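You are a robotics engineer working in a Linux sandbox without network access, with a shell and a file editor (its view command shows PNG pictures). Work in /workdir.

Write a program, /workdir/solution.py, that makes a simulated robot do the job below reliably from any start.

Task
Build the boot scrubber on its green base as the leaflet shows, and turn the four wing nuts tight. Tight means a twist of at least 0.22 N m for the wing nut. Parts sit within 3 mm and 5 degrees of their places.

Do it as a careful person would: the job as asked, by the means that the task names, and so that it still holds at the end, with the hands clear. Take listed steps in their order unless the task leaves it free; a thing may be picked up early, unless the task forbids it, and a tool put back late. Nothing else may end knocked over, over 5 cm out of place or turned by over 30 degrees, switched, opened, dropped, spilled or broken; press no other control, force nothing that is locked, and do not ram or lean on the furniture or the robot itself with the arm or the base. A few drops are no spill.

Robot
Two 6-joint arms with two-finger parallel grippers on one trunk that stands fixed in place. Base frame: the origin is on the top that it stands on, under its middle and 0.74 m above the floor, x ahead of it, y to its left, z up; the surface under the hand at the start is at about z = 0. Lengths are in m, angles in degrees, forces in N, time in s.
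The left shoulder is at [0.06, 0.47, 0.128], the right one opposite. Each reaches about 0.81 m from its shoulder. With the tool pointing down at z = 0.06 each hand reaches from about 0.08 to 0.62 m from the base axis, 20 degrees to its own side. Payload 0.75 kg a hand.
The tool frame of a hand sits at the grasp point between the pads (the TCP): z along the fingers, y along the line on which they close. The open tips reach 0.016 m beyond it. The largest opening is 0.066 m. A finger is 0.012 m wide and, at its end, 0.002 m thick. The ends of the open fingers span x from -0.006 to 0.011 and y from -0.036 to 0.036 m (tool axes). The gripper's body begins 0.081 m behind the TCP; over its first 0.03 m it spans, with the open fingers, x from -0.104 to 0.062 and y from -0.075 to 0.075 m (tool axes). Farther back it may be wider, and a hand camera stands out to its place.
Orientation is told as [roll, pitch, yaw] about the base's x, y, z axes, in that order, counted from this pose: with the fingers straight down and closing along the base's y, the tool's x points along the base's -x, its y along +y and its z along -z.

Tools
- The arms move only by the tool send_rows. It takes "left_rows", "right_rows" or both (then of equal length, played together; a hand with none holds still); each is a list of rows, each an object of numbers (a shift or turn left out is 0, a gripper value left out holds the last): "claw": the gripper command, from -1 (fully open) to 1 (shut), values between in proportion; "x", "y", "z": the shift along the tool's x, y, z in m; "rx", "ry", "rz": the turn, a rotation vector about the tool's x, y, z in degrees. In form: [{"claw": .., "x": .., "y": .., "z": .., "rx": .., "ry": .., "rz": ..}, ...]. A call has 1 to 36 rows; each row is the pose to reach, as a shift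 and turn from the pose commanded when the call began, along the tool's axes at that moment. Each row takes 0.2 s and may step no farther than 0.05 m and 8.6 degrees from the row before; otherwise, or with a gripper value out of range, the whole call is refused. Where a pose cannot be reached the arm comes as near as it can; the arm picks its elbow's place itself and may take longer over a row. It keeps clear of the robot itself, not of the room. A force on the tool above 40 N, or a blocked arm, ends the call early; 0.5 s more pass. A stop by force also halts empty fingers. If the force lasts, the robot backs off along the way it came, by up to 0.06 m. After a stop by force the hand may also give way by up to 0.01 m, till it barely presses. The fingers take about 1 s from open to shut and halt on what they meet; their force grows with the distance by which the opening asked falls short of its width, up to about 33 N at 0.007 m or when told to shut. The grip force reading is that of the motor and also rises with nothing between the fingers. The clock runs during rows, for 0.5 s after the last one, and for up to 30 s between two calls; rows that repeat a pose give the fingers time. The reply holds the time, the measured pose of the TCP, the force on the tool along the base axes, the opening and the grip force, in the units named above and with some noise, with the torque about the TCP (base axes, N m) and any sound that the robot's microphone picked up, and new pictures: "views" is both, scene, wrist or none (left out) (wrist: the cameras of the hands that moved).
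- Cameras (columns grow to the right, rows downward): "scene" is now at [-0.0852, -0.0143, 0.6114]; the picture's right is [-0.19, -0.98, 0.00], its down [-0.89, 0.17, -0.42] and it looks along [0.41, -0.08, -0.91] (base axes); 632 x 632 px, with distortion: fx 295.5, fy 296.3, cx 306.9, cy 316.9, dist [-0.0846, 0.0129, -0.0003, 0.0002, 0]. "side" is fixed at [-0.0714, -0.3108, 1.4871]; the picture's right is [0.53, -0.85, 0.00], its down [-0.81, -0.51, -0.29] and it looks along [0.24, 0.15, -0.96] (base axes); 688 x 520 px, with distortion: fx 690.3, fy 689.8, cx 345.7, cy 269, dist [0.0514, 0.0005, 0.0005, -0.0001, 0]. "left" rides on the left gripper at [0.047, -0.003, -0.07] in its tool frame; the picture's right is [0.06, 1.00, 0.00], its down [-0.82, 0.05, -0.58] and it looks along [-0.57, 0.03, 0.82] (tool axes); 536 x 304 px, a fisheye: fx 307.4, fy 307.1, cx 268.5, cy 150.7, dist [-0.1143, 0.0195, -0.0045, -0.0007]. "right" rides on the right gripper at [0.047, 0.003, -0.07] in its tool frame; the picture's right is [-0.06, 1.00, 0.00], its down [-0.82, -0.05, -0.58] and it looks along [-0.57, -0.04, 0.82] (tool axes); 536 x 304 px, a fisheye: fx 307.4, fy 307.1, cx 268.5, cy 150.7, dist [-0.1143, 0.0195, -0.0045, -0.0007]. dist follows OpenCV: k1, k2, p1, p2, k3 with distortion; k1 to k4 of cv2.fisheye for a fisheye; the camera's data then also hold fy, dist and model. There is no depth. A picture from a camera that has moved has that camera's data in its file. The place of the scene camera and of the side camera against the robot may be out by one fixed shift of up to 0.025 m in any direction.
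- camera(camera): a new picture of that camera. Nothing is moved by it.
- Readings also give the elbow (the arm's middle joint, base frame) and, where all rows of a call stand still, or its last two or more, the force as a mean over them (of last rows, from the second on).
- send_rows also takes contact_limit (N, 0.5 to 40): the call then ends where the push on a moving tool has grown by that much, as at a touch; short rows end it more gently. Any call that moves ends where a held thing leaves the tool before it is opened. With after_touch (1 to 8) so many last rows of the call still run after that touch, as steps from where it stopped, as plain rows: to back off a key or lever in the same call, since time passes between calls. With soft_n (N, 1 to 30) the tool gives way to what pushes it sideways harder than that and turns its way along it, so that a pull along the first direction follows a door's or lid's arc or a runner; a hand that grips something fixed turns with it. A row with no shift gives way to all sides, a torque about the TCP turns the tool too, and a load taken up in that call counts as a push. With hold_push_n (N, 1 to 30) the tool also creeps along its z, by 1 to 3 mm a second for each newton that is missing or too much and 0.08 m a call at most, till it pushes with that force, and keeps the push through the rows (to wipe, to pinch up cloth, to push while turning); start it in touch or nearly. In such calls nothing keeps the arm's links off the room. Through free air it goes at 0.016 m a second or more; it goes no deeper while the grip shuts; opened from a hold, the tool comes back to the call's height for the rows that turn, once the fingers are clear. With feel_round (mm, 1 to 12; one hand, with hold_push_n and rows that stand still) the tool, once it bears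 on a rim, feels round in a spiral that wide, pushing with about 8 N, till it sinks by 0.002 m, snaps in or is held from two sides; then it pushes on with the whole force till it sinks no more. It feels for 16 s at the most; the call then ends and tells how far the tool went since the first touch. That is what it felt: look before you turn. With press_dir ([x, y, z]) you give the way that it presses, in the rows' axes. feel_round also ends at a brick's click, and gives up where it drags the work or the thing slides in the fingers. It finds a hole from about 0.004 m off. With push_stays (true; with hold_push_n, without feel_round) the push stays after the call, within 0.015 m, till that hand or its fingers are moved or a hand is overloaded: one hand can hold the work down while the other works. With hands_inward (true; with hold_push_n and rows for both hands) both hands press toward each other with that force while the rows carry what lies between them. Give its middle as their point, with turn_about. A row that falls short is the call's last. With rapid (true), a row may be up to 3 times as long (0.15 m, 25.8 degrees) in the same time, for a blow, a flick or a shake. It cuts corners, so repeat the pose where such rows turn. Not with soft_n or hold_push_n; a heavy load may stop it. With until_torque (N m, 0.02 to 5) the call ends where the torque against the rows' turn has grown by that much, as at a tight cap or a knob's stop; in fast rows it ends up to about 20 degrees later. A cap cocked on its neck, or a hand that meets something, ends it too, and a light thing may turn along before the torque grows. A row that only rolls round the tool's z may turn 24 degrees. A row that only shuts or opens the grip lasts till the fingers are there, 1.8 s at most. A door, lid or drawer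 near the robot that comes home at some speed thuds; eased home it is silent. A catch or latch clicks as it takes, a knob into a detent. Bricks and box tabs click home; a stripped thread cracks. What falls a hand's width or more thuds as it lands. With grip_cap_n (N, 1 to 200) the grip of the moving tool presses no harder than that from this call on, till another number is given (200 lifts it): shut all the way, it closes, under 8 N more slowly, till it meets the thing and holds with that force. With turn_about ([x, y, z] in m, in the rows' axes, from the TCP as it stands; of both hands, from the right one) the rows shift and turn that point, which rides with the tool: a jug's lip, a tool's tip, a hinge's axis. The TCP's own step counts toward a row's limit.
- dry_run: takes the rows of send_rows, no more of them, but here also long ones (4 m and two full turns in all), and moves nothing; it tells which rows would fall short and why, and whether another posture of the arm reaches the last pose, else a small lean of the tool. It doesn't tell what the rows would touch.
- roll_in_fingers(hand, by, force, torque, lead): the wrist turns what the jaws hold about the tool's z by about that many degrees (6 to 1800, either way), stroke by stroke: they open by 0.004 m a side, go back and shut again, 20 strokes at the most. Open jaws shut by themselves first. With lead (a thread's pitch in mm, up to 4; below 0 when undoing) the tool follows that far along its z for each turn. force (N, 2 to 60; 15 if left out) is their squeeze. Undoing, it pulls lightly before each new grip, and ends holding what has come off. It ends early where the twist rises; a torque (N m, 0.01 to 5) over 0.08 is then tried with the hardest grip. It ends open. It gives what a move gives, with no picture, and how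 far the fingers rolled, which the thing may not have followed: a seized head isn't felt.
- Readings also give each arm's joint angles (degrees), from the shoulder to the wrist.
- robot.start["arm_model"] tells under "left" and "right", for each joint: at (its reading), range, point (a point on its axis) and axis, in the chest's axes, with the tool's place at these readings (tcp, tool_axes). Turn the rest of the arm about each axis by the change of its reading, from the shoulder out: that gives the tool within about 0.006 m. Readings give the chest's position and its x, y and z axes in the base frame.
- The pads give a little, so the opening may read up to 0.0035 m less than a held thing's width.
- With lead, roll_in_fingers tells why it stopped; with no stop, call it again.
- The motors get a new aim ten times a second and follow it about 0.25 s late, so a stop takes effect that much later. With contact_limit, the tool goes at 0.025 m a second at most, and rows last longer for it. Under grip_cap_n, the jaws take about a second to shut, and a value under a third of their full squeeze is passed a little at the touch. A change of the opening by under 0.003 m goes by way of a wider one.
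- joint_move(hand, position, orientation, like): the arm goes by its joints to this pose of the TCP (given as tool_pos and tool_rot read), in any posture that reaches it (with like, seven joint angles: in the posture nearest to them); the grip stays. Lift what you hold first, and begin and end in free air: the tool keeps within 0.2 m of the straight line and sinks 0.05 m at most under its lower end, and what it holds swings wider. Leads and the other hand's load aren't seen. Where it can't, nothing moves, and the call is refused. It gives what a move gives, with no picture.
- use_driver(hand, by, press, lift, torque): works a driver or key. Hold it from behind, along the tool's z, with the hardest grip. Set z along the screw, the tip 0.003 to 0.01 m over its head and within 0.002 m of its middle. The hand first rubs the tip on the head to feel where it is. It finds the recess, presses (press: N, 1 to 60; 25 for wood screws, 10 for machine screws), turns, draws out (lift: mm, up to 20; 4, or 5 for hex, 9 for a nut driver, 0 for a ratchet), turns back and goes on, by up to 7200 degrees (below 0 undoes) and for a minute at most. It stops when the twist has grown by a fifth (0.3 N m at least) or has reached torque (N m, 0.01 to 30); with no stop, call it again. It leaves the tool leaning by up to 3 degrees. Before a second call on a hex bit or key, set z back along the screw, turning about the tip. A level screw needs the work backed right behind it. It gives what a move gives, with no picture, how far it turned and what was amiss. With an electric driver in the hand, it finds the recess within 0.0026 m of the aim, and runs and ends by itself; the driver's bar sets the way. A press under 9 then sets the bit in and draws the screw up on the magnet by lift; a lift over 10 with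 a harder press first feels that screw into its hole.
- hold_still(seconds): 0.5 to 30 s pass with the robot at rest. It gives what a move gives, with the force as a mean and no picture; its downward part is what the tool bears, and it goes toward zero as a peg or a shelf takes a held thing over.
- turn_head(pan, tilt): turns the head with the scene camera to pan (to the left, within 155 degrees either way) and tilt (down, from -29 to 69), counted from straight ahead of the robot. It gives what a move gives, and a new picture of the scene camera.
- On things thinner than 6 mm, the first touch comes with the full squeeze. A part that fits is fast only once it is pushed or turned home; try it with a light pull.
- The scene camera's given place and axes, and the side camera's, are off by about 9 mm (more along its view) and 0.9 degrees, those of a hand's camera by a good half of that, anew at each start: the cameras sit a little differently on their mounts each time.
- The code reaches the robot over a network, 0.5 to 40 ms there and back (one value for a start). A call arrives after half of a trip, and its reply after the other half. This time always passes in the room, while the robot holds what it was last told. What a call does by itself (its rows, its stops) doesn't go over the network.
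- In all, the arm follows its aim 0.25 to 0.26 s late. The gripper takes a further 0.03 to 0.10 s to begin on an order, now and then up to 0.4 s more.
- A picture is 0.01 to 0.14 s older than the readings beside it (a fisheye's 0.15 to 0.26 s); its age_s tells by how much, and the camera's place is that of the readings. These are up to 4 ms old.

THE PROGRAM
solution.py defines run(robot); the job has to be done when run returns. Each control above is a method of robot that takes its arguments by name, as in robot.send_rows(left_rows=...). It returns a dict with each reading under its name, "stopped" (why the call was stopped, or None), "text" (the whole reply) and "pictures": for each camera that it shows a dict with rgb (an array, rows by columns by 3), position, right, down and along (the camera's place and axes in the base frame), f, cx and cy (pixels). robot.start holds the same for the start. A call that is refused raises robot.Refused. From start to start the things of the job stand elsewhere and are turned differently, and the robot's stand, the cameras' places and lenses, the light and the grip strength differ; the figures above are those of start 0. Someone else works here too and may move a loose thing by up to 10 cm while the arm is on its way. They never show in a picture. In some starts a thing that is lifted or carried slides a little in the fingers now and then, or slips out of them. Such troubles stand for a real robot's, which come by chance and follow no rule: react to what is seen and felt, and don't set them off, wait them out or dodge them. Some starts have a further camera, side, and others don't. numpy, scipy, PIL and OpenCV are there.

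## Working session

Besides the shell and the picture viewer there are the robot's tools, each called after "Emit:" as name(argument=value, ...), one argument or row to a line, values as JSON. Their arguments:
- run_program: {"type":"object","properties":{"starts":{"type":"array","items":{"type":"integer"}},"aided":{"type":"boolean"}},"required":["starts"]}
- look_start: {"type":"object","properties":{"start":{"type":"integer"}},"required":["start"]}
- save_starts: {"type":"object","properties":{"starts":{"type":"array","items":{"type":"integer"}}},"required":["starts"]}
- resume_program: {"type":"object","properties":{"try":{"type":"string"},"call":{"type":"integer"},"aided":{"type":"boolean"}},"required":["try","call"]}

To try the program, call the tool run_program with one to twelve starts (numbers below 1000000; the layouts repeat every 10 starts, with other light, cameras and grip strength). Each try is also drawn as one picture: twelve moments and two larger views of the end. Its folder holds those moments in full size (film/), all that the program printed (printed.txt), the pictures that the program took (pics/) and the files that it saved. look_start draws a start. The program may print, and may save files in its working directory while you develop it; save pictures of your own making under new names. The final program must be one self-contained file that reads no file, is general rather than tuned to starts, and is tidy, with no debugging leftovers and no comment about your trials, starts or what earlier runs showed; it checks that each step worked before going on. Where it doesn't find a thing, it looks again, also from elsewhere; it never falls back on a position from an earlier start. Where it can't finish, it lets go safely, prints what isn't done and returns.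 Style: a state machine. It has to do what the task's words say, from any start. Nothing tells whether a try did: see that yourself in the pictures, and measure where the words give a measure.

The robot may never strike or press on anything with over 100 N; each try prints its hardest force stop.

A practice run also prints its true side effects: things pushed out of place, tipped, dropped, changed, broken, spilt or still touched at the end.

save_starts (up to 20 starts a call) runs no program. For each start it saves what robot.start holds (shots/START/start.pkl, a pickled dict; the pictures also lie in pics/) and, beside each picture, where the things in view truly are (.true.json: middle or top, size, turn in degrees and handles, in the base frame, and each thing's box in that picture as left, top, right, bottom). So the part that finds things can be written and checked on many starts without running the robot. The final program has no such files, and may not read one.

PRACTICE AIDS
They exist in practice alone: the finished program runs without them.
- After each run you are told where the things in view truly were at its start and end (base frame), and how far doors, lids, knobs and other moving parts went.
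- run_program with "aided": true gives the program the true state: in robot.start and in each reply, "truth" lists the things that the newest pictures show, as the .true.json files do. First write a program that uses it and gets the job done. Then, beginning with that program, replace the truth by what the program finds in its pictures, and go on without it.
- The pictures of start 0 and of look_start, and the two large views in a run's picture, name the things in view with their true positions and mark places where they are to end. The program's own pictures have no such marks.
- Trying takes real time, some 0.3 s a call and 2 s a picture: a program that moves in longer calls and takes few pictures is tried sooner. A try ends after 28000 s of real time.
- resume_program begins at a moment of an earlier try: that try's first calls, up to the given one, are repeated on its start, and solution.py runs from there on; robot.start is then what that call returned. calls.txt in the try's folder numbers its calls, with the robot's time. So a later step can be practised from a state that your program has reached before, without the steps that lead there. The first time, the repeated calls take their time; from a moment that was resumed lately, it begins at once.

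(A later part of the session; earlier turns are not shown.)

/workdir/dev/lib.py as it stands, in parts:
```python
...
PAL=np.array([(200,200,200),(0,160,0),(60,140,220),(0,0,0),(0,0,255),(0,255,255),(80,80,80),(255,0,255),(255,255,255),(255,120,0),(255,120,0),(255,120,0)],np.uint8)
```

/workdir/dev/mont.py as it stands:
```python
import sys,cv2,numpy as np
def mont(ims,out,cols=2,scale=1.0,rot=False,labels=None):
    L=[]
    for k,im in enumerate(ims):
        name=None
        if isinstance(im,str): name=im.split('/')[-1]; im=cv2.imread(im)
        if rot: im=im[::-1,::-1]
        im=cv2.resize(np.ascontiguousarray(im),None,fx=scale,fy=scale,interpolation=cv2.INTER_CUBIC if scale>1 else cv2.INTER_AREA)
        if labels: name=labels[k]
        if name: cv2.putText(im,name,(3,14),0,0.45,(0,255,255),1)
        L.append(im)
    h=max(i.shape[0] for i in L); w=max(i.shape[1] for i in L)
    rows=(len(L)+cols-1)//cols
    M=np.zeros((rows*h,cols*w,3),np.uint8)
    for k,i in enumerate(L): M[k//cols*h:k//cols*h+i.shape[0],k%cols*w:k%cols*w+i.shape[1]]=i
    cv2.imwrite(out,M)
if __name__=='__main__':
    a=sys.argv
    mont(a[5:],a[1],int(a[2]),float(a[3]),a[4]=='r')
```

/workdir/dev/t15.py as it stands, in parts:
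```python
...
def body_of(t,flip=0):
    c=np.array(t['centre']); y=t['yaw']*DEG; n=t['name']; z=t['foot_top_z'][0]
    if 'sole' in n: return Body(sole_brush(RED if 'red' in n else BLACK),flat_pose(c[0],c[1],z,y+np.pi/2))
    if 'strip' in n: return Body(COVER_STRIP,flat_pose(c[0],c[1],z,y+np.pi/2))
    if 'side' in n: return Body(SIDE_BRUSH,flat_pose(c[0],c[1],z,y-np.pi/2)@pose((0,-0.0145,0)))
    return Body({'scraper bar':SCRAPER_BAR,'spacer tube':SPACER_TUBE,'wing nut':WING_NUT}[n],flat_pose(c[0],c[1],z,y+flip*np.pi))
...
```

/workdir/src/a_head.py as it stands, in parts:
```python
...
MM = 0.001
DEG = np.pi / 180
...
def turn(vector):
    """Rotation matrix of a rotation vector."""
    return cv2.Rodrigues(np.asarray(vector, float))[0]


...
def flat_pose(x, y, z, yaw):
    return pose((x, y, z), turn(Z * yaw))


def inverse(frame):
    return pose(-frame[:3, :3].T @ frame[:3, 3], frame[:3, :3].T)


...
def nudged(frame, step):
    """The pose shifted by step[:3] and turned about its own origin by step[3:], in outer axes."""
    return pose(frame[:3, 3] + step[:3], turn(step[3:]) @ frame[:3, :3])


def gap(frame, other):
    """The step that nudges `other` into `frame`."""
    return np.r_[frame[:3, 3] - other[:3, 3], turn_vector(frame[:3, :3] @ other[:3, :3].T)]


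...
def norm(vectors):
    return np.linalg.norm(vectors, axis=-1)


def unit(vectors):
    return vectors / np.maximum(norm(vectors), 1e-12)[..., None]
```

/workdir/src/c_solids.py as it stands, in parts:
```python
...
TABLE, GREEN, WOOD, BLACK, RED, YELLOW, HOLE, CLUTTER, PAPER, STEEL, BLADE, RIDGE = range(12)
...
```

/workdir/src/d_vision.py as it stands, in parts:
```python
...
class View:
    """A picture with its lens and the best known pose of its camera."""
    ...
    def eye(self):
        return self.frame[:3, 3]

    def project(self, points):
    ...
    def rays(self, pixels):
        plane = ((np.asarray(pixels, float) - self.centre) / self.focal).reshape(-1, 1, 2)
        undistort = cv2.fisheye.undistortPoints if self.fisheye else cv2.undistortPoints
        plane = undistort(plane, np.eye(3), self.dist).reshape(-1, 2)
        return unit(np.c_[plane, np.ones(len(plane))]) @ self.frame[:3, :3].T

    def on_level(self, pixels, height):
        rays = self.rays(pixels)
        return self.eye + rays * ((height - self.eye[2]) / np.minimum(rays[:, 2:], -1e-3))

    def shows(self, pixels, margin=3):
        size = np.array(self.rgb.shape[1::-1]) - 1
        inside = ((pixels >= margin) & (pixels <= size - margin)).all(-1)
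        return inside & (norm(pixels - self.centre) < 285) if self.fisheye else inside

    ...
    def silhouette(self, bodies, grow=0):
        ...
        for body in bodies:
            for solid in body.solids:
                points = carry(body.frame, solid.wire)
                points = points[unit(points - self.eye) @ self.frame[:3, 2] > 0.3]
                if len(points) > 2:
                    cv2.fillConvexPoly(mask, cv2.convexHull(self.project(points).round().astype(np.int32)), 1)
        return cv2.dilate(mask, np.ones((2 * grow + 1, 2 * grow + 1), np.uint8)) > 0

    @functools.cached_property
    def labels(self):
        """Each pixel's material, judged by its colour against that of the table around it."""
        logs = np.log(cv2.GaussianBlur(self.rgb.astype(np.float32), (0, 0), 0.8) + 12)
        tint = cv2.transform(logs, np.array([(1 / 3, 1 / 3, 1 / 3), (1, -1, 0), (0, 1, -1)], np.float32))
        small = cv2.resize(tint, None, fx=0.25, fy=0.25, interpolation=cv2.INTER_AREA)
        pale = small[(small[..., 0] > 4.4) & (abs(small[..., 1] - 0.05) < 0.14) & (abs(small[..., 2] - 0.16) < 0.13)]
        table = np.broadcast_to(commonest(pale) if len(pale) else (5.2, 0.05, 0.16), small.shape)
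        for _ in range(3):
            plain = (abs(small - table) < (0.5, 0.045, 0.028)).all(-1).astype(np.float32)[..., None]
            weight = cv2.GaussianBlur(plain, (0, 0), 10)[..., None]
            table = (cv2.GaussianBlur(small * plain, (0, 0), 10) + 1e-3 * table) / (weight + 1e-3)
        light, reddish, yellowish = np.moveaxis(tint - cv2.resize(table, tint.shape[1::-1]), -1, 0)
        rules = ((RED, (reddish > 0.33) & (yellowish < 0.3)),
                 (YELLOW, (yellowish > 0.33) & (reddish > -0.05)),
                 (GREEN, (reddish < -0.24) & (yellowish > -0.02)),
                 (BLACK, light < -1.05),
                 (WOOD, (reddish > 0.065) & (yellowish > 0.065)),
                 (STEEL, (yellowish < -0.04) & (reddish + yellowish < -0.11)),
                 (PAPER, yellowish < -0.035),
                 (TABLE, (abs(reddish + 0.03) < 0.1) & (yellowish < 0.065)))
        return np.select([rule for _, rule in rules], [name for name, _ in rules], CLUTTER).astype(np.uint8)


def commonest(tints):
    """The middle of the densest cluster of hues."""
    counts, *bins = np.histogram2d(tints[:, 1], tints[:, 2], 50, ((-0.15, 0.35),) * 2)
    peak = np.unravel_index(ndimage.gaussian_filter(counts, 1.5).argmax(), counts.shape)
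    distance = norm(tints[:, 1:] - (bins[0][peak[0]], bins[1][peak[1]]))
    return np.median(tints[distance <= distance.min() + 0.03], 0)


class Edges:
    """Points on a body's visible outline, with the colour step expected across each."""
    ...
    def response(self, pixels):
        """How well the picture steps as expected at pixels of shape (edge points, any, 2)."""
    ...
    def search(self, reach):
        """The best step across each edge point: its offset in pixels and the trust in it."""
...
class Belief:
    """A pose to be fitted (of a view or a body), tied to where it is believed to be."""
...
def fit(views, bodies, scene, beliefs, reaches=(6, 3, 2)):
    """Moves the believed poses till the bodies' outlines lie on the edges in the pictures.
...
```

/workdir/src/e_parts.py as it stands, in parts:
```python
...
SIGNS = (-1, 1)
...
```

```bash
cd /workdir; cat dev/lib.py dev/mk.py dev/e5.py dev/t15.py dev/t16.py
```

```text
import glob,pickle,os,sys,json,time
SRC='/workdir/src'
def source(upto='z'):
    return ''.join(open(f).read() for f in sorted(glob.glob(SRC+'/[a-z]_*.py')) if os.path.basename(f)[0]<=upto)
for _f in sorted(glob.glob(SRC+'/[a-z]_*.py')): exec(compile(open(_f).read(),_f,'exec'))
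np.set_printoptions(precision=3,suppress=True,linewidth=170)
from mont import mont
def draw(view,bodies,scene,scale=2,reach=2,crop=None,gamma=1.0):
    im=np.clip((view.rgb[...,::-1]/255)**gamma*255,0,255).astype(np.uint8)
    im=cv2.resize(im,None,fx=scale,fy=scale,interpolation=cv2.INTER_CUBIC)
    for b in bodies:
        e=Edges(view,b,scene)
        if not len(e.points): continue
        off,tr=e.search(reach)
        for p,o,t in zip(e.pixels,off,tr):
            c=(0,255,0) if t>0.25 and abs(o)<0.5 else (0,255,255) if t>0.25 and abs(o)<1 else (0,0,255) if t>0.25 else (255,0,255)
            q=(p+0.5)*scale-0.5
            cv2.circle(im,(int(q[0]*8),int(q[1]*8)),8,c,-1,cv2.LINE_AA,3)
    if crop is not None:
        x0,y0,x1,y1=[max(0,int(c*scale)) for c in crop]; im=im[y0:y1,x0:x1]
    return im
R0=np.diag([-1.,1,-1])
def tool(r,side): return pose(r[side+'_tool_pos'],Rotation.from_euler('xyz',r[side+'_tool_rot'],degrees=True).as_matrix()@R0)
PAL=np.array([(200,200,200),(0,160,0),(60,140,220),(0,0,0),(0,0,255),(0,255,255),(80,80,80),(255,0,255),(255,255,255),(255,120,0),(255,120,0),(255,120,0)],np.uint8)
"""mk.py exp.py: builds a stand-alone solution.py from src + dev helpers + the experiment"""
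import sys,re,glob
src=''.join(open(f).read() for f in sorted(glob.glob('/workdir/src/[a-z]_*.py')))
extra='''
import pickle,time,os,sys
np.set_printoptions(precision=3,suppress=True,linewidth=170)
R0=np.diag([-1.,1,-1])
def tool(r,side): return pose(r[side+'_tool_pos'],Rotation.from_euler('xyz',r[side+'_tool_rot'],degrees=True).as_matrix()@R0)
'''
for f in sys.argv[1:]:
    t=open(f).read().split("if __name__==")[0]
    extra+=re.sub(r'^from (lib|kin|t\d+|e\d+) import \*\n','',t,flags=re.M)
open('/workdir/solution.py','w').write(src+(extra if sys.argv[1:] else ''))
from lib import *
LOG=[]
def rpy(T): return [float(a) for a in Rotation.from_matrix(T[:3,:3]@DOWN).as_euler('xyz',degrees=True)]
def down(x,y,z,yaw): return pose((x,y,z),turn(Z*yaw)@DOWN)
def jm(robot,side,T):
    q=joints_for(side,T)/DEG*([-1,1,1,-1,1,-1] if side=='left' else 1)
    return robot.joint_move(hand=side,position=[float(v) for v in T[:3,3]],orientation=rpy(T),like=[float(v) for v in np.insert(q,2,0)])
def row(A,B):
    D=inverse(A)@B; return dict(zip(('x','y','z','rx','ry','rz'),map(float,np.r_[D[:3,3],turn_vector(D)/DEG])))
def run(robot):
    t=time.time(); a=np.random.rand(300,300)
    for i in range(20): np.linalg.inv(a)
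    s=0
    for i in range(3000000): s+=i
    print('bench',time.time()-t,os.cpu_count(),os.getcwd())
    rng=np.random.default_rng(1)
    for P in ((0.3,0.05,0.2),(0.36,0.0,0.17),(0.3,0.2,0.2)):
        q={}
        for side,s in (('left',1),('right',-1)):
            T=down(P[0],(P[1]+0.08)*s,P[2],0) if P[1] else down(0.55,0.25*s,0.17,0)
            r=jm(robot,side,T); q[side]=joints_for(side,T)
        LOG.append(('jm',dict(q),r))
        dirs=np.ones(6)
        for k in range(70):
            size=np.where(rng.random(6)<0.3,rng.uniform(0.2,1.0,6),rng.uniform(0,0.25,6))*DEG
            flip=rng.random(6)<0.15; dirs[flip]*=-1; size[flip]+=0.5*DEG
            n=1 if k<35 else 3
            rows={}
            for side in q:
                A=tool_pose(side,q[side]); rows[side+'_rows']=[row(A,tool_pose(side,q[side]+dirs*size*(i+1)/n)) for i in range(n)]; q[side]=q[side]+dirs*size
            r=robot.send_rows(**rows); LOG.append(('step',dict(q),r))
            if k%7==0:
                for j in range(2):
                    r=robot.hold_still(seconds=0.5+2.5*j); LOG.append(('hold',dict(q),r))
    pickle.dump(LOG,open('log.pkl','wb')); print('real',time.time()-t)
from lib import *
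def body_of(t,flip=0):
    c=np.array(t['centre']); y=t['yaw']*DEG; n=t['name']; z=t['foot_top_z'][0]
    if 'sole' in n: return Body(sole_brush(RED if 'red' in n else BLACK),flat_pose(c[0],c[1],z,y+np.pi/2))
    if 'strip' in n: return Body(COVER_STRIP,flat_pose(c[0],c[1],z,y+np.pi/2))
    if 'side' in n: return Body(SIDE_BRUSH,flat_pose(c[0],c[1],z,y-np.pi/2)@pose((0,-0.0145,0)))
    return Body({'scraper bar':SCRAPER_BAR,'spacer tube':SPACER_TUBE,'wing nut':WING_NUT}[n],flat_pose(c[0],c[1],z,y+flip*np.pi))
def feats(rgb,table):
    l=np.log((rgb+12)/(table+12)); return np.stack([l.mean(-1),l[...,0]-l[...,1],l[...,1]-l[...,2]],-1)
if __name__=='__main__':
    D={m:[] for m in range(11)}; ims=[]
    for f in sorted(glob.glob('../runs/00[56]_start2*/log.pkl')):
        L=pickle.load(open(f,'rb')); truth=L[0][2]['truth']
        bodies=[body_of(t,1) for t in truth]
        for r in [l[2] for l in L if l[0]=='scene'][:2]:
            v=View(r['pictures']['scene'])
            sc=0
            for b in bodies:
                e=Edges(v,b,bodies)
                if len(e.points):
                    st=np.arange(-20,21,1.); sh=np.array(list(itertools.product(st,st))); sc=sc+e.weight@np.minimum(e.response(e.pixels[:,None]+sh),20)
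            a,b=v.rays([v.centre,v.centre+sh[sc.argmax()]]); v.frame=nudged(v.frame,np.r_[0,0,0,np.cross(b,a)])
            fit([v],bodies,bodies,[Belief(v,0.02,2*DEG)],(6,4,3,2))
            print(f[-10:-8],gap(v.frame,v.given)*[1e3,1e3,1e3,57.3,57.3,57.3],v.focal,v.rgb.shape)
            h,w=v.rgb.shape[:2]; px=np.mgrid[:h,:w][::-1].reshape(2,-1).T.astype(float); P=v.on_level(px,0)
            on=(P[:,0]>0.1)&(P[:,0]<0.48)&(abs(P[:,1])<0.36)
            table=np.median(v.rgb.reshape(-1,3)[on],0); F=feats(v.rgb,table)
            _,M=cast(bodies,v.eye,v.rays(px)); M=M.reshape(h,w)
            for m in range(11):
                k=cv2.erode((M==m).astype(np.uint8),np.ones((2,2)))>0
                if m==0: k&=on.reshape(h,w)&(F[...,1]>-.3)
                D[m].append(F[k][::1 if m else 20])
        ims.append(np.clip(128+F[140:480][...,[2,0,1]]*[-500,0,-500],0,255).astype(np.uint8))
    for m in D:
        d=np.concatenate(D[m])
        if len(d): print(m,len(d),*np.percentile(d,[2,16,50,84,98],axis=0).T.round(2))
    mont([ims[i] for i in (0,2,3,4,6,8)],'../v/m.png',2,1.2)
from t15 import *
ims=[];ims2=[]
for f in sorted(glob.glob('../runs/00[56]_start2*/log.pkl')):
    L=pickle.load(open(f,'rb'))
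    v=View([l[2] for l in L if l[0]=='scene'][1]['pictures']['scene']); t=time.time(); ims.append(PAL[v.labels][120:470]); t=time.time()-t
    P=[l for l in L if l[0]=='part']
    for n in ('scraper bar','wing nut'):
        for l in [l for l in P if l[3]['name']==n][:1]: ims2.append(PAL[View(l[2]['pictures'][l[1]]).labels])
print(t); mont(ims[:9],'../v/m.png',3,0.85); mont(ims2,'../v/m2.png',4,0.7)
```

View /workdir/start0/pics/000_scene.png

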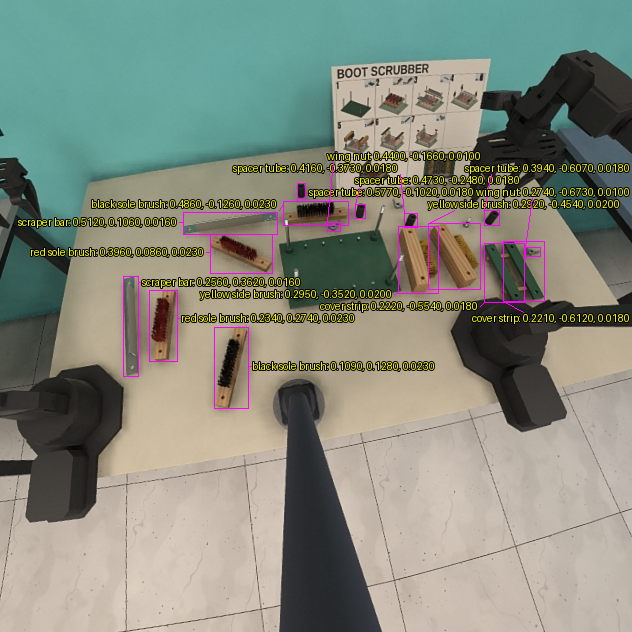

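```bash
cd /workdir; cat dev/t8.py dev/e6.py dev/t13.py dev/mont.py; ls runs; ls v; cat start0/pics/000_scene.true.json 2>/dev/null | head -c 1500; ls shots/0 shots/0/pics
```

```text
from t5 import *
L=pickle.load(open('../runs/004_start4/log.pkl','rb'))
F,MOUNT,BF,g=pickle.load(open('base4b.pkl','rb'))
def grav(side,q):
    Ts,T=chain(side,q); A=np.array([t[:3,:3]@a for t,a in zip(Ts,AX)]); P=np.array([t[:3,3] for t in Ts])
    M=[(0.79,1,(0.02,0,0.2)),(0.32,2,(0.105,0,0)),(0.41,3,(-0.05,0,0)),(0.12,4,(0.046,0,0)),(0.7,5,(0.11,0,0.01))]
    tau=np.zeros(6)
    for m,l,c in M:
        c=carry(Ts[l],c)
        tau[:l+1]+=(np.cross(c-P[:l+1],-9.81*m*Z)*A[:l+1]).sum(1)
    return tau
S=np.array([1e3,1e3,1e3,57.3,57.3,57.3])
def model(p,side,k,mode):
    i=0 if side=='right' else 1
    q=ik(side,tool(L[k][4],side)); qc=ik(side,pose(L[k][2],L[k][3])); t=grav(side,q)
    o=p[3+18*i:21+18*i]
    dq=o[:6]*DEG
    if 's' in mode: dq=dq+o[6:12]*DEG*t
    T=fk(side,q+dq)@nudged(MOUNT[side],o[12:18]/S*('m' in mode))
    Bf=nudged(BF,np.array([p[0],p[1],0,0,0,p[2]])/S)
    return gap(Bf@inverse(BF)@F[k],T)*S
cal=[k for k in F if L[k][0]=='cal']
for mode in ('','s','m','sm'):
    f=lambda p:np.r_[np.concatenate([model(p,L[k][1],k,mode)/[.5,.5,.5,.1,.1,.1] for k in cal]),p/np.r_[30,30,3,np.tile([4]*6+[1]*6+[2,2,2,.4,.4,.4],2)]]
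    s=least_squares(f,np.zeros(39)); p=s.x
    E=np.array([model(p,L[k][1],k,mode) for k in cal])
    print(mode,E.std(0),p[:3]); print(p[3:].reshape(-1,6))
for k in F: print(k,model(p,L[k][1],k,mode),grav(L[k][1],ik(L[k][1],tool(L[k][4],L[k][1]))))
from e5 import *
def run(robot):
    t=time.time(); rng=np.random.default_rng(3)
    q={}
    for side,s in (('left',1),('right',-1)):
        T=down(0.3,0.13*s,0.2,0) if s>0 else down(0.36,-0.05,0.16,0)
        r=jm(robot,side,T); q[side]=joints_for(side,T)
    for mode in ('plain','slow','roll3','roll8','up','rapid'):
      for k in range(22):
        rows={}
        for side in q:
            d=rng.uniform(.1,.3,6)*DEG*np.array([1,1,-1,1,1,1])*(-1 if mode in('slow','roll8','rapid') else 1)
            A=tool_pose(side,q[side]); q[side]=q[side]+d; B=tool_pose(side,q[side])
            if mode=='plain': R=[B]
            if mode=='slow': R=[tool_pose(side,q[side]-d*f) for f in (.75,.5,.25,0)]
            if mode=='roll3': R=[B@pose(rotation=turn(Z*3*DEG)),B]
            if mode=='roll8': R=[B@pose(rotation=turn(Z*7*DEG)),B]
            if mode=='up': R=[raised(B,.012),B]
            if mode=='rapid': R=[B]
            rows[side+'_rows']=[row(A,T) for T in R+[B]]
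        r=robot.send_rows(**rows,**({'rapid':True} if mode=='rapid' else {})); LOG.append((mode,dict(q),r))
    pickle.dump(LOG,open('log.pkl','wb')); print('real',time.time()-t)
from lib import *
def plot(series,W=780,H=200):
    ims=[]
    for name,curves in series:
        im=np.full((H,W,3),255,np.uint8); lo=min(c.min() for c in curves); hi=max(c.max() for c in curves)
        for c,col in zip(curves,((0,0,255),(255,0,0),(0,150,0))):
            p=np.c_[np.linspace(5,W-5,len(c)),H-5-(c-lo)/(hi-lo+1e-9)*(H-10)].astype(np.int32); cv2.polylines(im,[p],False,col,1,cv2.LINE_AA)
            for a in p: cv2.circle(im,tuple(map(int,a)),1,col,-1)
        cv2.putText(im,'%s %.2f..%.2f'%(name,lo,hi),(5,15),0,.5,(0,0,0)); im[-1]=0; im[:,-1]=0; ims.append(im)
    return ims
if __name__=='__main__':
  for run in ('007_start21','007_start22'):
    L=pickle.load(open('../runs/%s/log.pkl'%run,'rb'))
    for side in ('left','right'):
        C=np.array([l[1][side] for l in L])/DEG; Q=np.array([joints_for(side,read_pose(l[2],side)) for l in L])/DEG
        tag=np.array([l[0] for l in L]); lag=C-Q; dq=np.diff(Q,axis=0,prepend=Q[:1])
        print(run,side,'creep',abs(dq[tag=='hold']).mean(0),abs(dq[tag=='hold']).max(0))
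        for a in range(3):
            s=slice(91*a+1,91*a+91); st=(tag[s]=='step')
            f=lambda sg,fn:np.array([fn(lag[s][st&(sg*dq[s][:,j]>0.06),j]) for j in range(6)])
            print('  half',(f(1,np.mean)-f(-1,np.mean))/2,'mid',(f(1,np.mean)+f(-1,np.mean))/2,'sd',(f(1,np.std)+f(-1,np.std))/2)
    if run[-1]=='1':
        s=slice(0,91); mont(plot(sum([[('q%d'%j,[C[s,j],Q[s,j]]),('lag',[lag[s,j]])] for j in range(6)],[])),'../v/m.png',2)
import sys,cv2,numpy as np
def mont(ims,out,cols=2,scale=1.0,rot=False,labels=None):
    L=[]
    for k,im in enumerate(ims):
        name=None
        if isinstance(im,str): name=im.split('/')[-1]; im=cv2.imread(im)
        if rot: im=im[::-1,::-1]
        im=cv2.resize(np.ascontiguousarray(im),None,fx=scale,fy=scale,interpolation=cv2.INTER_CUBIC if scale>1 else cv2.INTER_AREA)
        if labels: name=labels[k]
        if name: cv2.putText(im,name,(3,14),0,0.45,(0,255,255),1)
        L.append(im)
    h=max(i.shape[0] for i in L); w=max(i.shape[1] for i in L)
    rows=(len(L)+cols-1)//cols
    M=np.zeros((rows*h,cols*w,3),np.uint8)
    for k,i in enumerate(L): M[k//cols*h:k//cols*h+i.shape[0],k%cols*w:k%cols*w+i.shape[1]]=i
    cv2.imwrite(out,M)
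if __name__=='__main__':
    a=sys.argv
    mont(a[5:],a[1],int(a[2]),float(a[3]),a[4]=='r')
002_start0
003_start0
004_start4
005_start20
005_start21
005_start22
006_start23
006_start24
006_start25
006_start26
006_start27
006_start28
006_start29
007_start21
007_start22
008_start21
009_start21
010_start21
m.png
m2.png
m3.png
m_bar.png
m_side.png
m_sole.png
m_spacer.png
m_strip.png
shots/0:
pics
start.pkl

shots/0/pics:
000_left.json
000_left.png
000_left.true.json
000_right.json
000_right.png
000_right.true.json
000_scene.json
000_scene.png
000_scene.true.json
000_side.json
000_side.png
000_side.true.json
```

```bash
cd /workdir; python3 - <<'E'
import re
s=open('src/d_vision.py').read()
a=s.index("    @functools.cached_property\n    def labels"); b=s.index("def commonest")
s=s[:a]+'''    @functools.cached_property
    def labels(self):
        """Each pixel's material, judged by its colour against that of the table around it."""
        logs = np.log(cv2.GaussianBlur(self.rgb.astype(np.float32), (0, 0), 0.8) + 12)
        tint = cv2.transform(logs, np.array([(1 / 3, 1 / 3, 1 / 3), (1, -1, 0), (0, 1, -1)], np.float32))
        small = cv2.resize(tint, None, fx=0.25, fy=0.25, interpolation=cv2.INTER_AREA)
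        pixels = np.indices(small.shape[:2])[::-1].reshape(2, -1).T * 4 + 1.5
        seen = (on_table(self.on_level(pixels, 0)) & self.shows(pixels)).reshape(small.shape[:2])
        pale = small[seen & (abs(small - (5.2, 0.05, 0.16)) < (0.8, 0.14, 0.13)).all(-1)]
        table = np.broadcast_to(commonest(pale) if len(pale) else (5.2, 0.05, 0.16), small.shape)
        for _ in range(3):
            plain = (seen & (abs(small - table) < (0.5, 0.045, 0.028)).all(-1)).astype(np.float32)[..., None]
            weight = cv2.GaussianBlur(plain, (0, 0), 10)[..., None]
            table = (cv2.GaussianBlur(small * plain, (0, 0), 10) + 1e-3 * table) / (weight + 1e-3)
        light, reddish, yellowish = np.moveaxis(tint - cv2.resize(table, tint.shape[1::-1]), -1, 0)
        rules = ((RED, (reddish > 0.33) & (yellowish < 0.3)),
                 (YELLOW, (yellowish > 0.33) & (reddish > -0.05)),
                 (GREEN, (reddish < -0.2) & (yellowish > -0.1) & (light < -0.3)),
                 (BLACK, (light < -1.05) | ((light < -0.6) & (yellowish < -0.04))),
                 (WOOD, (reddish > 0.065) & (yellowish > 0.065)),
                 (STEEL, (yellowish < -0.04) & (reddish + yellowish < -0.11)),
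                 (PAPER, yellowish < -0.035),
                 (TABLE, (abs(reddish + 0.03) < 0.1) & (yellowish < 0.065)))
        return np.select([rule for _, rule in rules], [name for name, _ in rules], CLUTTER).astype(np.uint8)


def on_table(points):
    return (points[..., 0] > 0.03) & (points[..., 0] < 0.72) & (abs(points[..., 1]) < 0.74)


'''+s[b:]
open('src/d_vision.py','w').write(s)
E
cd dev; cat > t17.py <<'E'
from t15 import *
ims=[];ims2=[]
for f in sorted(glob.glob('../runs/00[56]_start2*/log.pkl')):
    L=pickle.load(open(f,'rb'))
    v=View([l[2] for l in L if l[0]=='scene'][2]['pictures']['scene'])
    if f[-9] in '0347': ims+= [v.rgb[20:460,:,::-1],PAL[v.labels][20:460]]
mont(ims,'../v/m.png',4,0.75)
E
python3 t17.py
```

```text
(no output)
```

View /workdir/v/m.png

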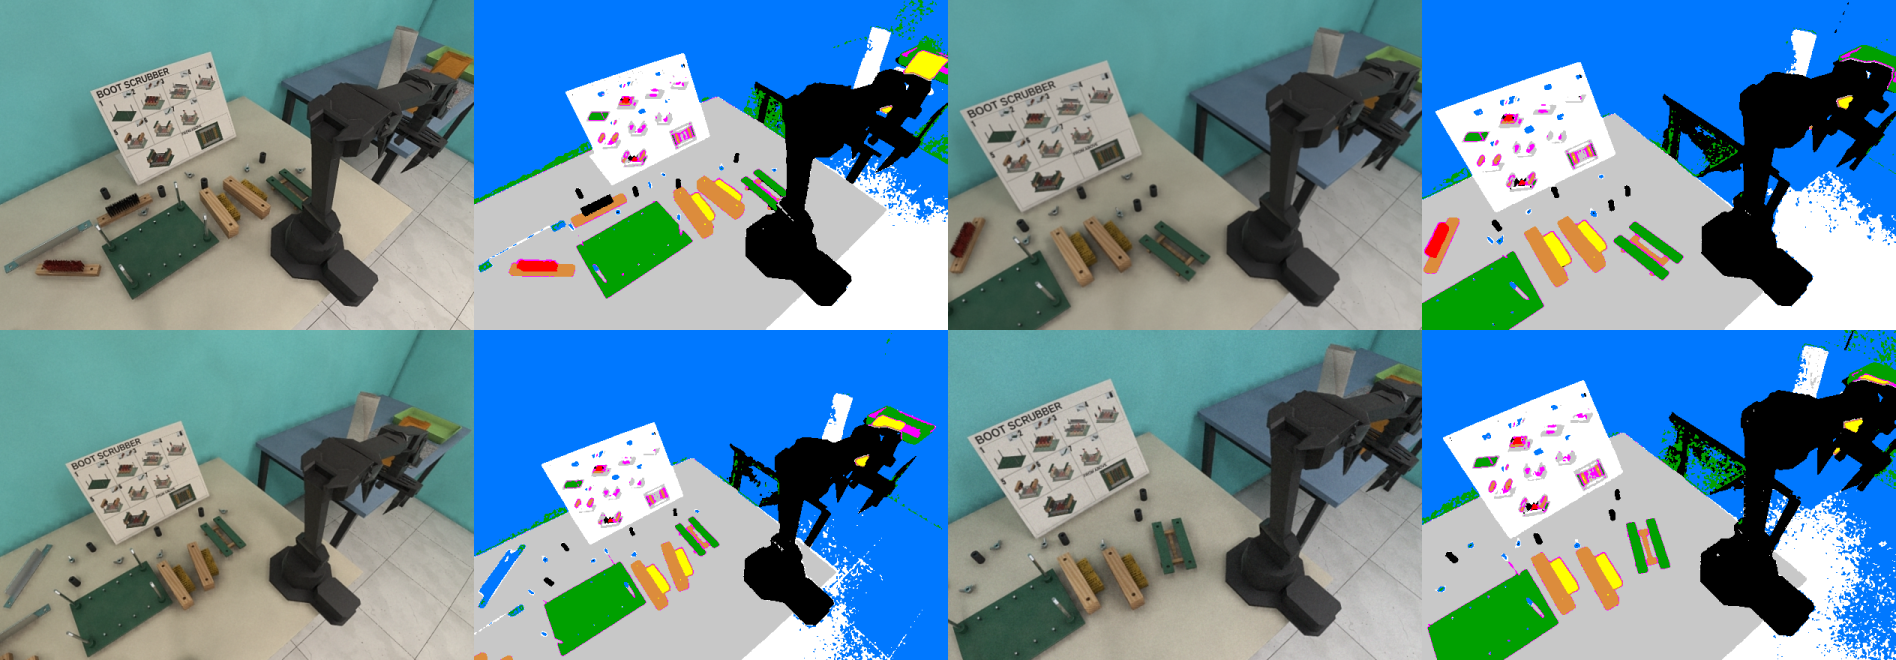

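```bash
cd /workdir; cat > src/f_search.py <<'E'
# ---------------------------------------------------------------- finding things by their colours

REWARDS = np.zeros((12, 12), np.float32)
REWARDS[:, TABLE] = -1
REWARDS[np.diag_indices(12)] = 1
REWARDS[TABLE] = np.where(np.arange(12) == TABLE, 0, -1)
REWARDS[TABLE, CLUTTER] = REWARDS[CLUTTER] = 0
REWARDS[STEEL, (PAPER, GREEN)] = 0.5
REWARDS[BLADE, (TABLE, PAPER, STEEL)] = (0, 0.7, 1)
REWARDS[PAPER, STEEL] = -1


class Pattern:
    """Points inside a shape, level by level, with the material that a camera should see there."""

    def __init__(self, slices, spacing, period=2 * np.pi):
        """A slice is (material, share of the score, x span, y span, z) in mm, or ends in its own points."""
        self.groups = []
        for material, share, xs, ys, z in slices:
            axes = [np.linspace(*span, max(2, round(abs(span[1] - span[0]) / spacing) + 1)) for span in (xs, ys)]
            points = np.array(list(itertools.product(*axes))) * MM
            self.groups.append((material, share / len(points), points, z * MM))
        radius = max(norm(points).max() for _, _, points, _ in self.groups)
        self.yaw_step, self.period = min(5 * MM / radius, 20 * DEG), period


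class Ground:
    """The pictures' labels laid out flat over a patch of the table, at any height."""

    def __init__(self, views, centre=(0.375, 0.0), half=(0.5, 0.9), cell=4 * MM):
        self.views, self.cell, self.labels = views, cell, [view.labels.copy() for view in views]
        self.corner = np.asarray(centre, float)[:2] - half
        self.shape = tuple(np.round(2 * np.broadcast_to(half, 2) / cell).astype(int))
        self.cells = self.corner + cell * np.indices(self.shape).reshape(2, -1).T
        self.pixels = {}
        for view, labels in zip(views, self.labels):
            labels[view.silhouette(view.screens, 4)] = CLUTTER

    def explain(self, bodies, grow=2):
        """Takes known things out of the search."""
        for view, labels in zip(self.views, self.labels):
            labels[view.silhouette(bodies, grow)] = CLUTTER

    def layer(self, height):
        height = round(height, 3)
        if height not in self.pixels:
            points = np.c_[self.cells, np.full(len(self.cells), height)]
            index, best, first = np.full(len(points), -1, np.int32), np.full(len(points), 0.4), 0
            for view in self.views:
                pixels, central = view.project(points), unit(points - view.eye) @ view.frame[:3, 2]
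                better = view.shows(pixels) & (central > best)
                index[better] = first + np.round(pixels[better]) @ (1, view.rgb.shape[1])
                best[better], first = central[better], first + view.labels.size
            self.pixels[height] = index
        return np.concatenate([labels.ravel() for labels in self.labels] + [[CLUTTER]])[self.pixels[height]]

    def best(self, pattern, level=0.0, allowed=on_table, yaws=None):
        """The best score and pose of a pattern that rests at the given level.

        The middle of the pattern's first slice has to lie on its own colour, at an allowed place."""
        rewards = [REWARDS[material][self.layer(level + z)] * share for material, share, _, z in pattern.groups]
        anchor = pattern.groups[0][2].mean(0)
        seeds = np.flatnonzero((rewards[0] > 0) & allowed(self.cells))
        seeds = seeds[::len(seeds) // 1500 + 1]
        if yaws is None:
            yaws = np.arange(0, pattern.period, pattern.yaw_step)
        best = (-1.0, None)
        for yaw in yaws if len(seeds) else ():
            spin = turn(Z * yaw)[:2, :2]
            score = 0
            for reward, (_, _, points, _) in zip(rewards, pattern.groups):
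                steps = np.round((points - anchor) @ spin.T / self.cell).astype(int) @ (self.shape[1], 1)
                score = score + reward.take(seeds[:, None] + steps, mode="clip").sum(1)
            if score.max() > best[0]:
                middle = self.cells[seeds[score > score.max() - 0.01]]
                middle = middle[norm(middle - self.cells[seeds[score.argmax()]]) < 15 * MM].mean(0)
                best = (score.max(), flat_pose(*(middle - spin @ anchor), level, yaw))
        return best


def surround(x, y, share, z=0):
    """Slices of bare table on the four sides of a shape."""
    return [(TABLE, share / 4, xs, ys, z) for a in SIGNS
            for xs, ys in (((a * x, a * x), (-y / 2, y / 2)), ((-x / 2, x / 2), (a * y, a * y)))]


def sole_pattern(colour):
    return Pattern([(colour, 0.25, (-42, 42), (-8, 8), 40), (colour, 0.25, (-42, 42), (-8, 8), 22),
                    (WOOD, 0.25, (-81, -54), (-10, 10), 12), (WOOD, 0.25, (54, 81), (-10, 10), 12)], 9, np.pi)


BASE_PATTERN = Pattern([(GREEN, 0.2, (-8, 8), (-8, 8), 6), (GREEN, 0.8, (-90, 90), (-130, 130), 6)], 20, np.pi)
SIDE_PATTERN = Pattern([(YELLOW, 0.4, (-45, 45), (22, 42), 33), (WOOD, 0.4, (-81, 81), (-13, 13), 38),
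                        (WOOD, 0.2, (-81, 81), (-13, 13), 12)], 11)
STRIP_PATTERN = Pattern([(GREEN, 1.0, (-82, 82), (-11, 11), 6)], 8, np.pi)
BAR_PATTERN = Pattern([(STEEL, 0.3, (100, 125), (-10, 10), 3), (STEEL, 0.3, (-125, -100), (-10, 10), 3),
                       (BLADE, 0.2, (-90, 90), (-9, 6), 3), (BLADE, 0.2, (-90, 90), (11.5, 11.5), 31)], 8)
SPACER_PATTERN = Pattern([(BLACK, 0.5, (-6, 6), (-6, 6), 32), (BLACK, 0.5, (-6, 6), (-6, 6), 4),
                          *surround(38, 38, 0.8, 18)], 4, 1 * DEG)
NUT_PATTERN = Pattern([(STEEL, 0.7, (-5, 5), (-5, 5), 8), (BLADE, 0.15, (11, 17), (0, 0), 14),
                       (BLADE, 0.15, (-17, -11), (0, 0), 14), *surround(30, 30, 0.8, 8)], 4, np.pi)
LEAFLET_PATTERN = Pattern([(PAPER, 0.1, (68, 72), (-4, 4), 130)]
                          + [(PAPER, 0.3, (z / 1.8,) * 2, (-195, 195), z) for z in (20, 130, 245)], 20)
E
cd dev; cat > t18.py <<'E'
from t15 import *
ims=[]
for f in sorted(glob.glob('../runs/00[56]_start2*/log.pkl')):
    L=pickle.load(open(f,'rb')); truth=L[0][2]['truth']; bodies=[body_of(t,1) for t in truth]
    V=[View(l[2]['pictures']['scene']) for l in L if l[0]=='scene']
    for v in V[1:]:
        sc=0
        for b in bodies:
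            e=Edges(v,b,bodies)
            if len(e.points):
                st=np.arange(-20,21,1.); sh=np.array(list(itertools.product(st,st))); sc=sc+e.weight@np.minimum(e.response(e.pixels[:,None]+sh),20)
        a,b=v.rays([v.centre,v.centre+sh[sc.argmax()]]); v.frame=nudged(v.frame,np.r_[0,0,0,np.cross(b,a)])
        fit([v],bodies,bodies,[Belief(v,0.02,2*DEG)],(6,4,3,2))
    print(f[-10:-8],[ (gap(v.frame,v.given)*[1e3,1e3,1e3,57.3,57.3,57.3]).round(1) for v in V[1:]],[(gap(inverse(v.given)@v.frame,np.eye(4))*[1e3,1e3,1e3,57.3,57.3,57.3]).round(1) for v in V[1:]])
    v=V[2]
    # leaflet corners from the PAPER blob
    m=(v.labels==PAPER).astype(np.uint8); h,w=m.shape
    P=v.on_level(np.indices((h,w))[::-1].reshape(2,-1).T,0.13).reshape(h,w,3); m&=(P[...,0]>0.3)&(P[...,1]>-0.8)
    m=cv2.morphologyEx(m,cv2.MORPH_OPEN,np.ones((3,3)))
    c=max(cv2.findContours(m,0,1)[0],key=cv2.contourArea); q=cv2.approxPolyN(cv2.convexHull(c),4).reshape(-1,2).astype(float)
    q=q[np.argsort(v.rays(q)[:,2])]; foot=v.on_level(q[:2],0.0); 
    d=unit(foot[1]-foot[0]); top=[]
    for r in v.rays(q[2:]):
        top.append(min([v.eye+r*((p-v.eye)@d)/(r@d) for p in foot],key=lambda p:abs(p[2]-.26)))
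    print('   foot',foot[:,:2].ravel(),norm(foot[0]-foot[1]).round(3),'top',np.array(top).ravel())
E
python3 t18.py
```

```text
20 [array([  1.4, -14.9,   2.1,  -0.8,  -0.2,  -0.6]), array([-2. , -8.5,  2.9, -0.7,  0.3, -0.6])] [array([14.9, -2.3, -1. ,  0.2,  1. ,  0. ]), array([ 7.9, -4.7, -0.2,  0.2,  1. ,  0. ])]
   foot [ 0.56  -0.169  0.564 -0.628] 0.459 top [ 0.503 -0.17   0.358  0.717 -0.627  0.26 ]
21 [array([0.9, 9.2, 8.4, 1. , 0.2, 0.2]), array([ 0.5, 13.6,  8.8,  1.1, -0.6,  0.2])] [array([-9.2, -5.6, -6.4, -0.2, -0.9,  0.5]), array([-11. ,   1.4, -11.8,  -0.2,  -1.1,   0.6])]
   foot [ 0.514 -0.017  0.52  -0.454] 0.437 top [ 1.183 -0.008  0.006  0.685 -0.452  0.256]
22 [array([21.6,  9.7, -4.8,  0.5, -0.6, -0.3]), array([20.8,  5. , -5.5,  0. , -0.8, -0.4])] [array([ -9.7, -14.9,  16.3,   0.6,  -0.2,   0.6]), array([-16.7,  -7.8,  12.2,   0.6,  -0.2,   0.6])]
   foot [ 0.556 -0.114  0.562 -0.574] 0.46 top [ 0.466 -0.116  0.375  0.734 -0.571  0.251]
23 [array([-10.1,   7.9,   3.4,  -0.3,  -0.7,  -0.2]), array([-10. ,   7.8,   6.7,  -0.5,  -0.1,  -0.2])] [array([-7.9,  6.3, -8.6,  0.7,  0.3, -0. ]), array([  0. ,   6.5, -12.7,   0.4,   0.3,  -0.1])]
   foot [ 0.556  0.017  0.563 -0.418] 0.435 top [ 1.008  0.025  0.135  0.722 -0.415  0.257]
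24 [array([ -5.1, -14.1,   7.5,   0.1,  -0.1,   0.8]), array([ -4.5, -11.5,   7.8,   0. ,  -0.2,   0.8])] [array([14.1, -0.1, -9.1,  0.1, -0.5, -0.6]), array([11.9, -7.3, -4.4,  0.1, -0.6, -0.6])]
   foot [ 0.545 -0.017  0.559 -0.45 ] 0.433 top [ 1.074  0.001  0.086  0.723 -0.444  0.257]
25 [array([ -0.5, -15.2,  -9.9,  -0.4,  -0.3,  -0.7]), array([ -1.1, -14.4,  -8.5,  -0.7,   0.2,  -0.7])] [array([15.2,  6.1,  7.8,  0.3,  0.8,  0.3]), array([12.1, -1.7, 11.5,  0.3,  0.9,  0.2])]
   foot [ 0.566 -0.015  0.567 -0.447] 0.431 top [ 0.832 -0.015  0.21   0.732 -0.446  0.26 ]
26 [array([-3.7, 15.3,  7.5,  0.4,  0.3,  1.1]), array([-0.9, 15.1,  9.7,  0.7,  0.1,  1.2])] [array([-15.3,  -1.3,  -8.3,  -0.3,  -1. ,  -0.7]), array([-11.4,   2.6, -13.7,  -0.5,  -1.1,  -0.7])]
   foot [ 0.569  0.043  0.56  -0.388] 0.431 top [ 0.815  0.038  0.221  0.719 -0.391  0.259]
27 [array([-10.3, -18.1,  -0.8,   0.2,   0.6,  -0.1]), array([-6.6, -7.4,  1.3,  0.5,  0.5, -0.1])] [array([18.1,  8.9, -5.3, -0.6, -0.2,  0.2]), array([ 9.9, -0.2, -1.4, -0.7,  0. ,  0.1])]
   foot [ 0.536 -0.032  0.568 -0.458] 0.427 top [ 0.453 -0.038  0.373  0.728 -0.446  0.259]
28 [array([ -1.4,   4.8, -19. ,  -0.5,  -0.5,   0.4]), array([  2.1,  13.9, -18.8,  -0.6,  -0.1,   0.3])] [array([-4.8, 12. , 14.8,  0.5,  0.2, -0.6]), array([-12.3,  16.4,  11.4,   0.5,   0.1,  -0.4])]
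   foot [ 0.572 -0.193  0.57  -0.676] 0.483 top [ 0.506 -0.193  0.356  0.746 -0.677  0.252]
29 [array([-25.4,  -5.3,   2.8,  -0.3,   0.9,  -0.4]), array([-20.7,  -0.2,   3.4,   0.4,   0.9,  -0.5])] [array([  5.3,  19.2, -16.9,  -0.9,   0.5,   0.1]), array([ 12.9,  11.3, -12.1,  -1. ,   0.5,   0.2])]
   foot [ 0.509 -0.059  0.537 -0.5  ] 0.442 top [ 0.463 -0.061  0.359  0.709 -0.489  0.25 ]
```

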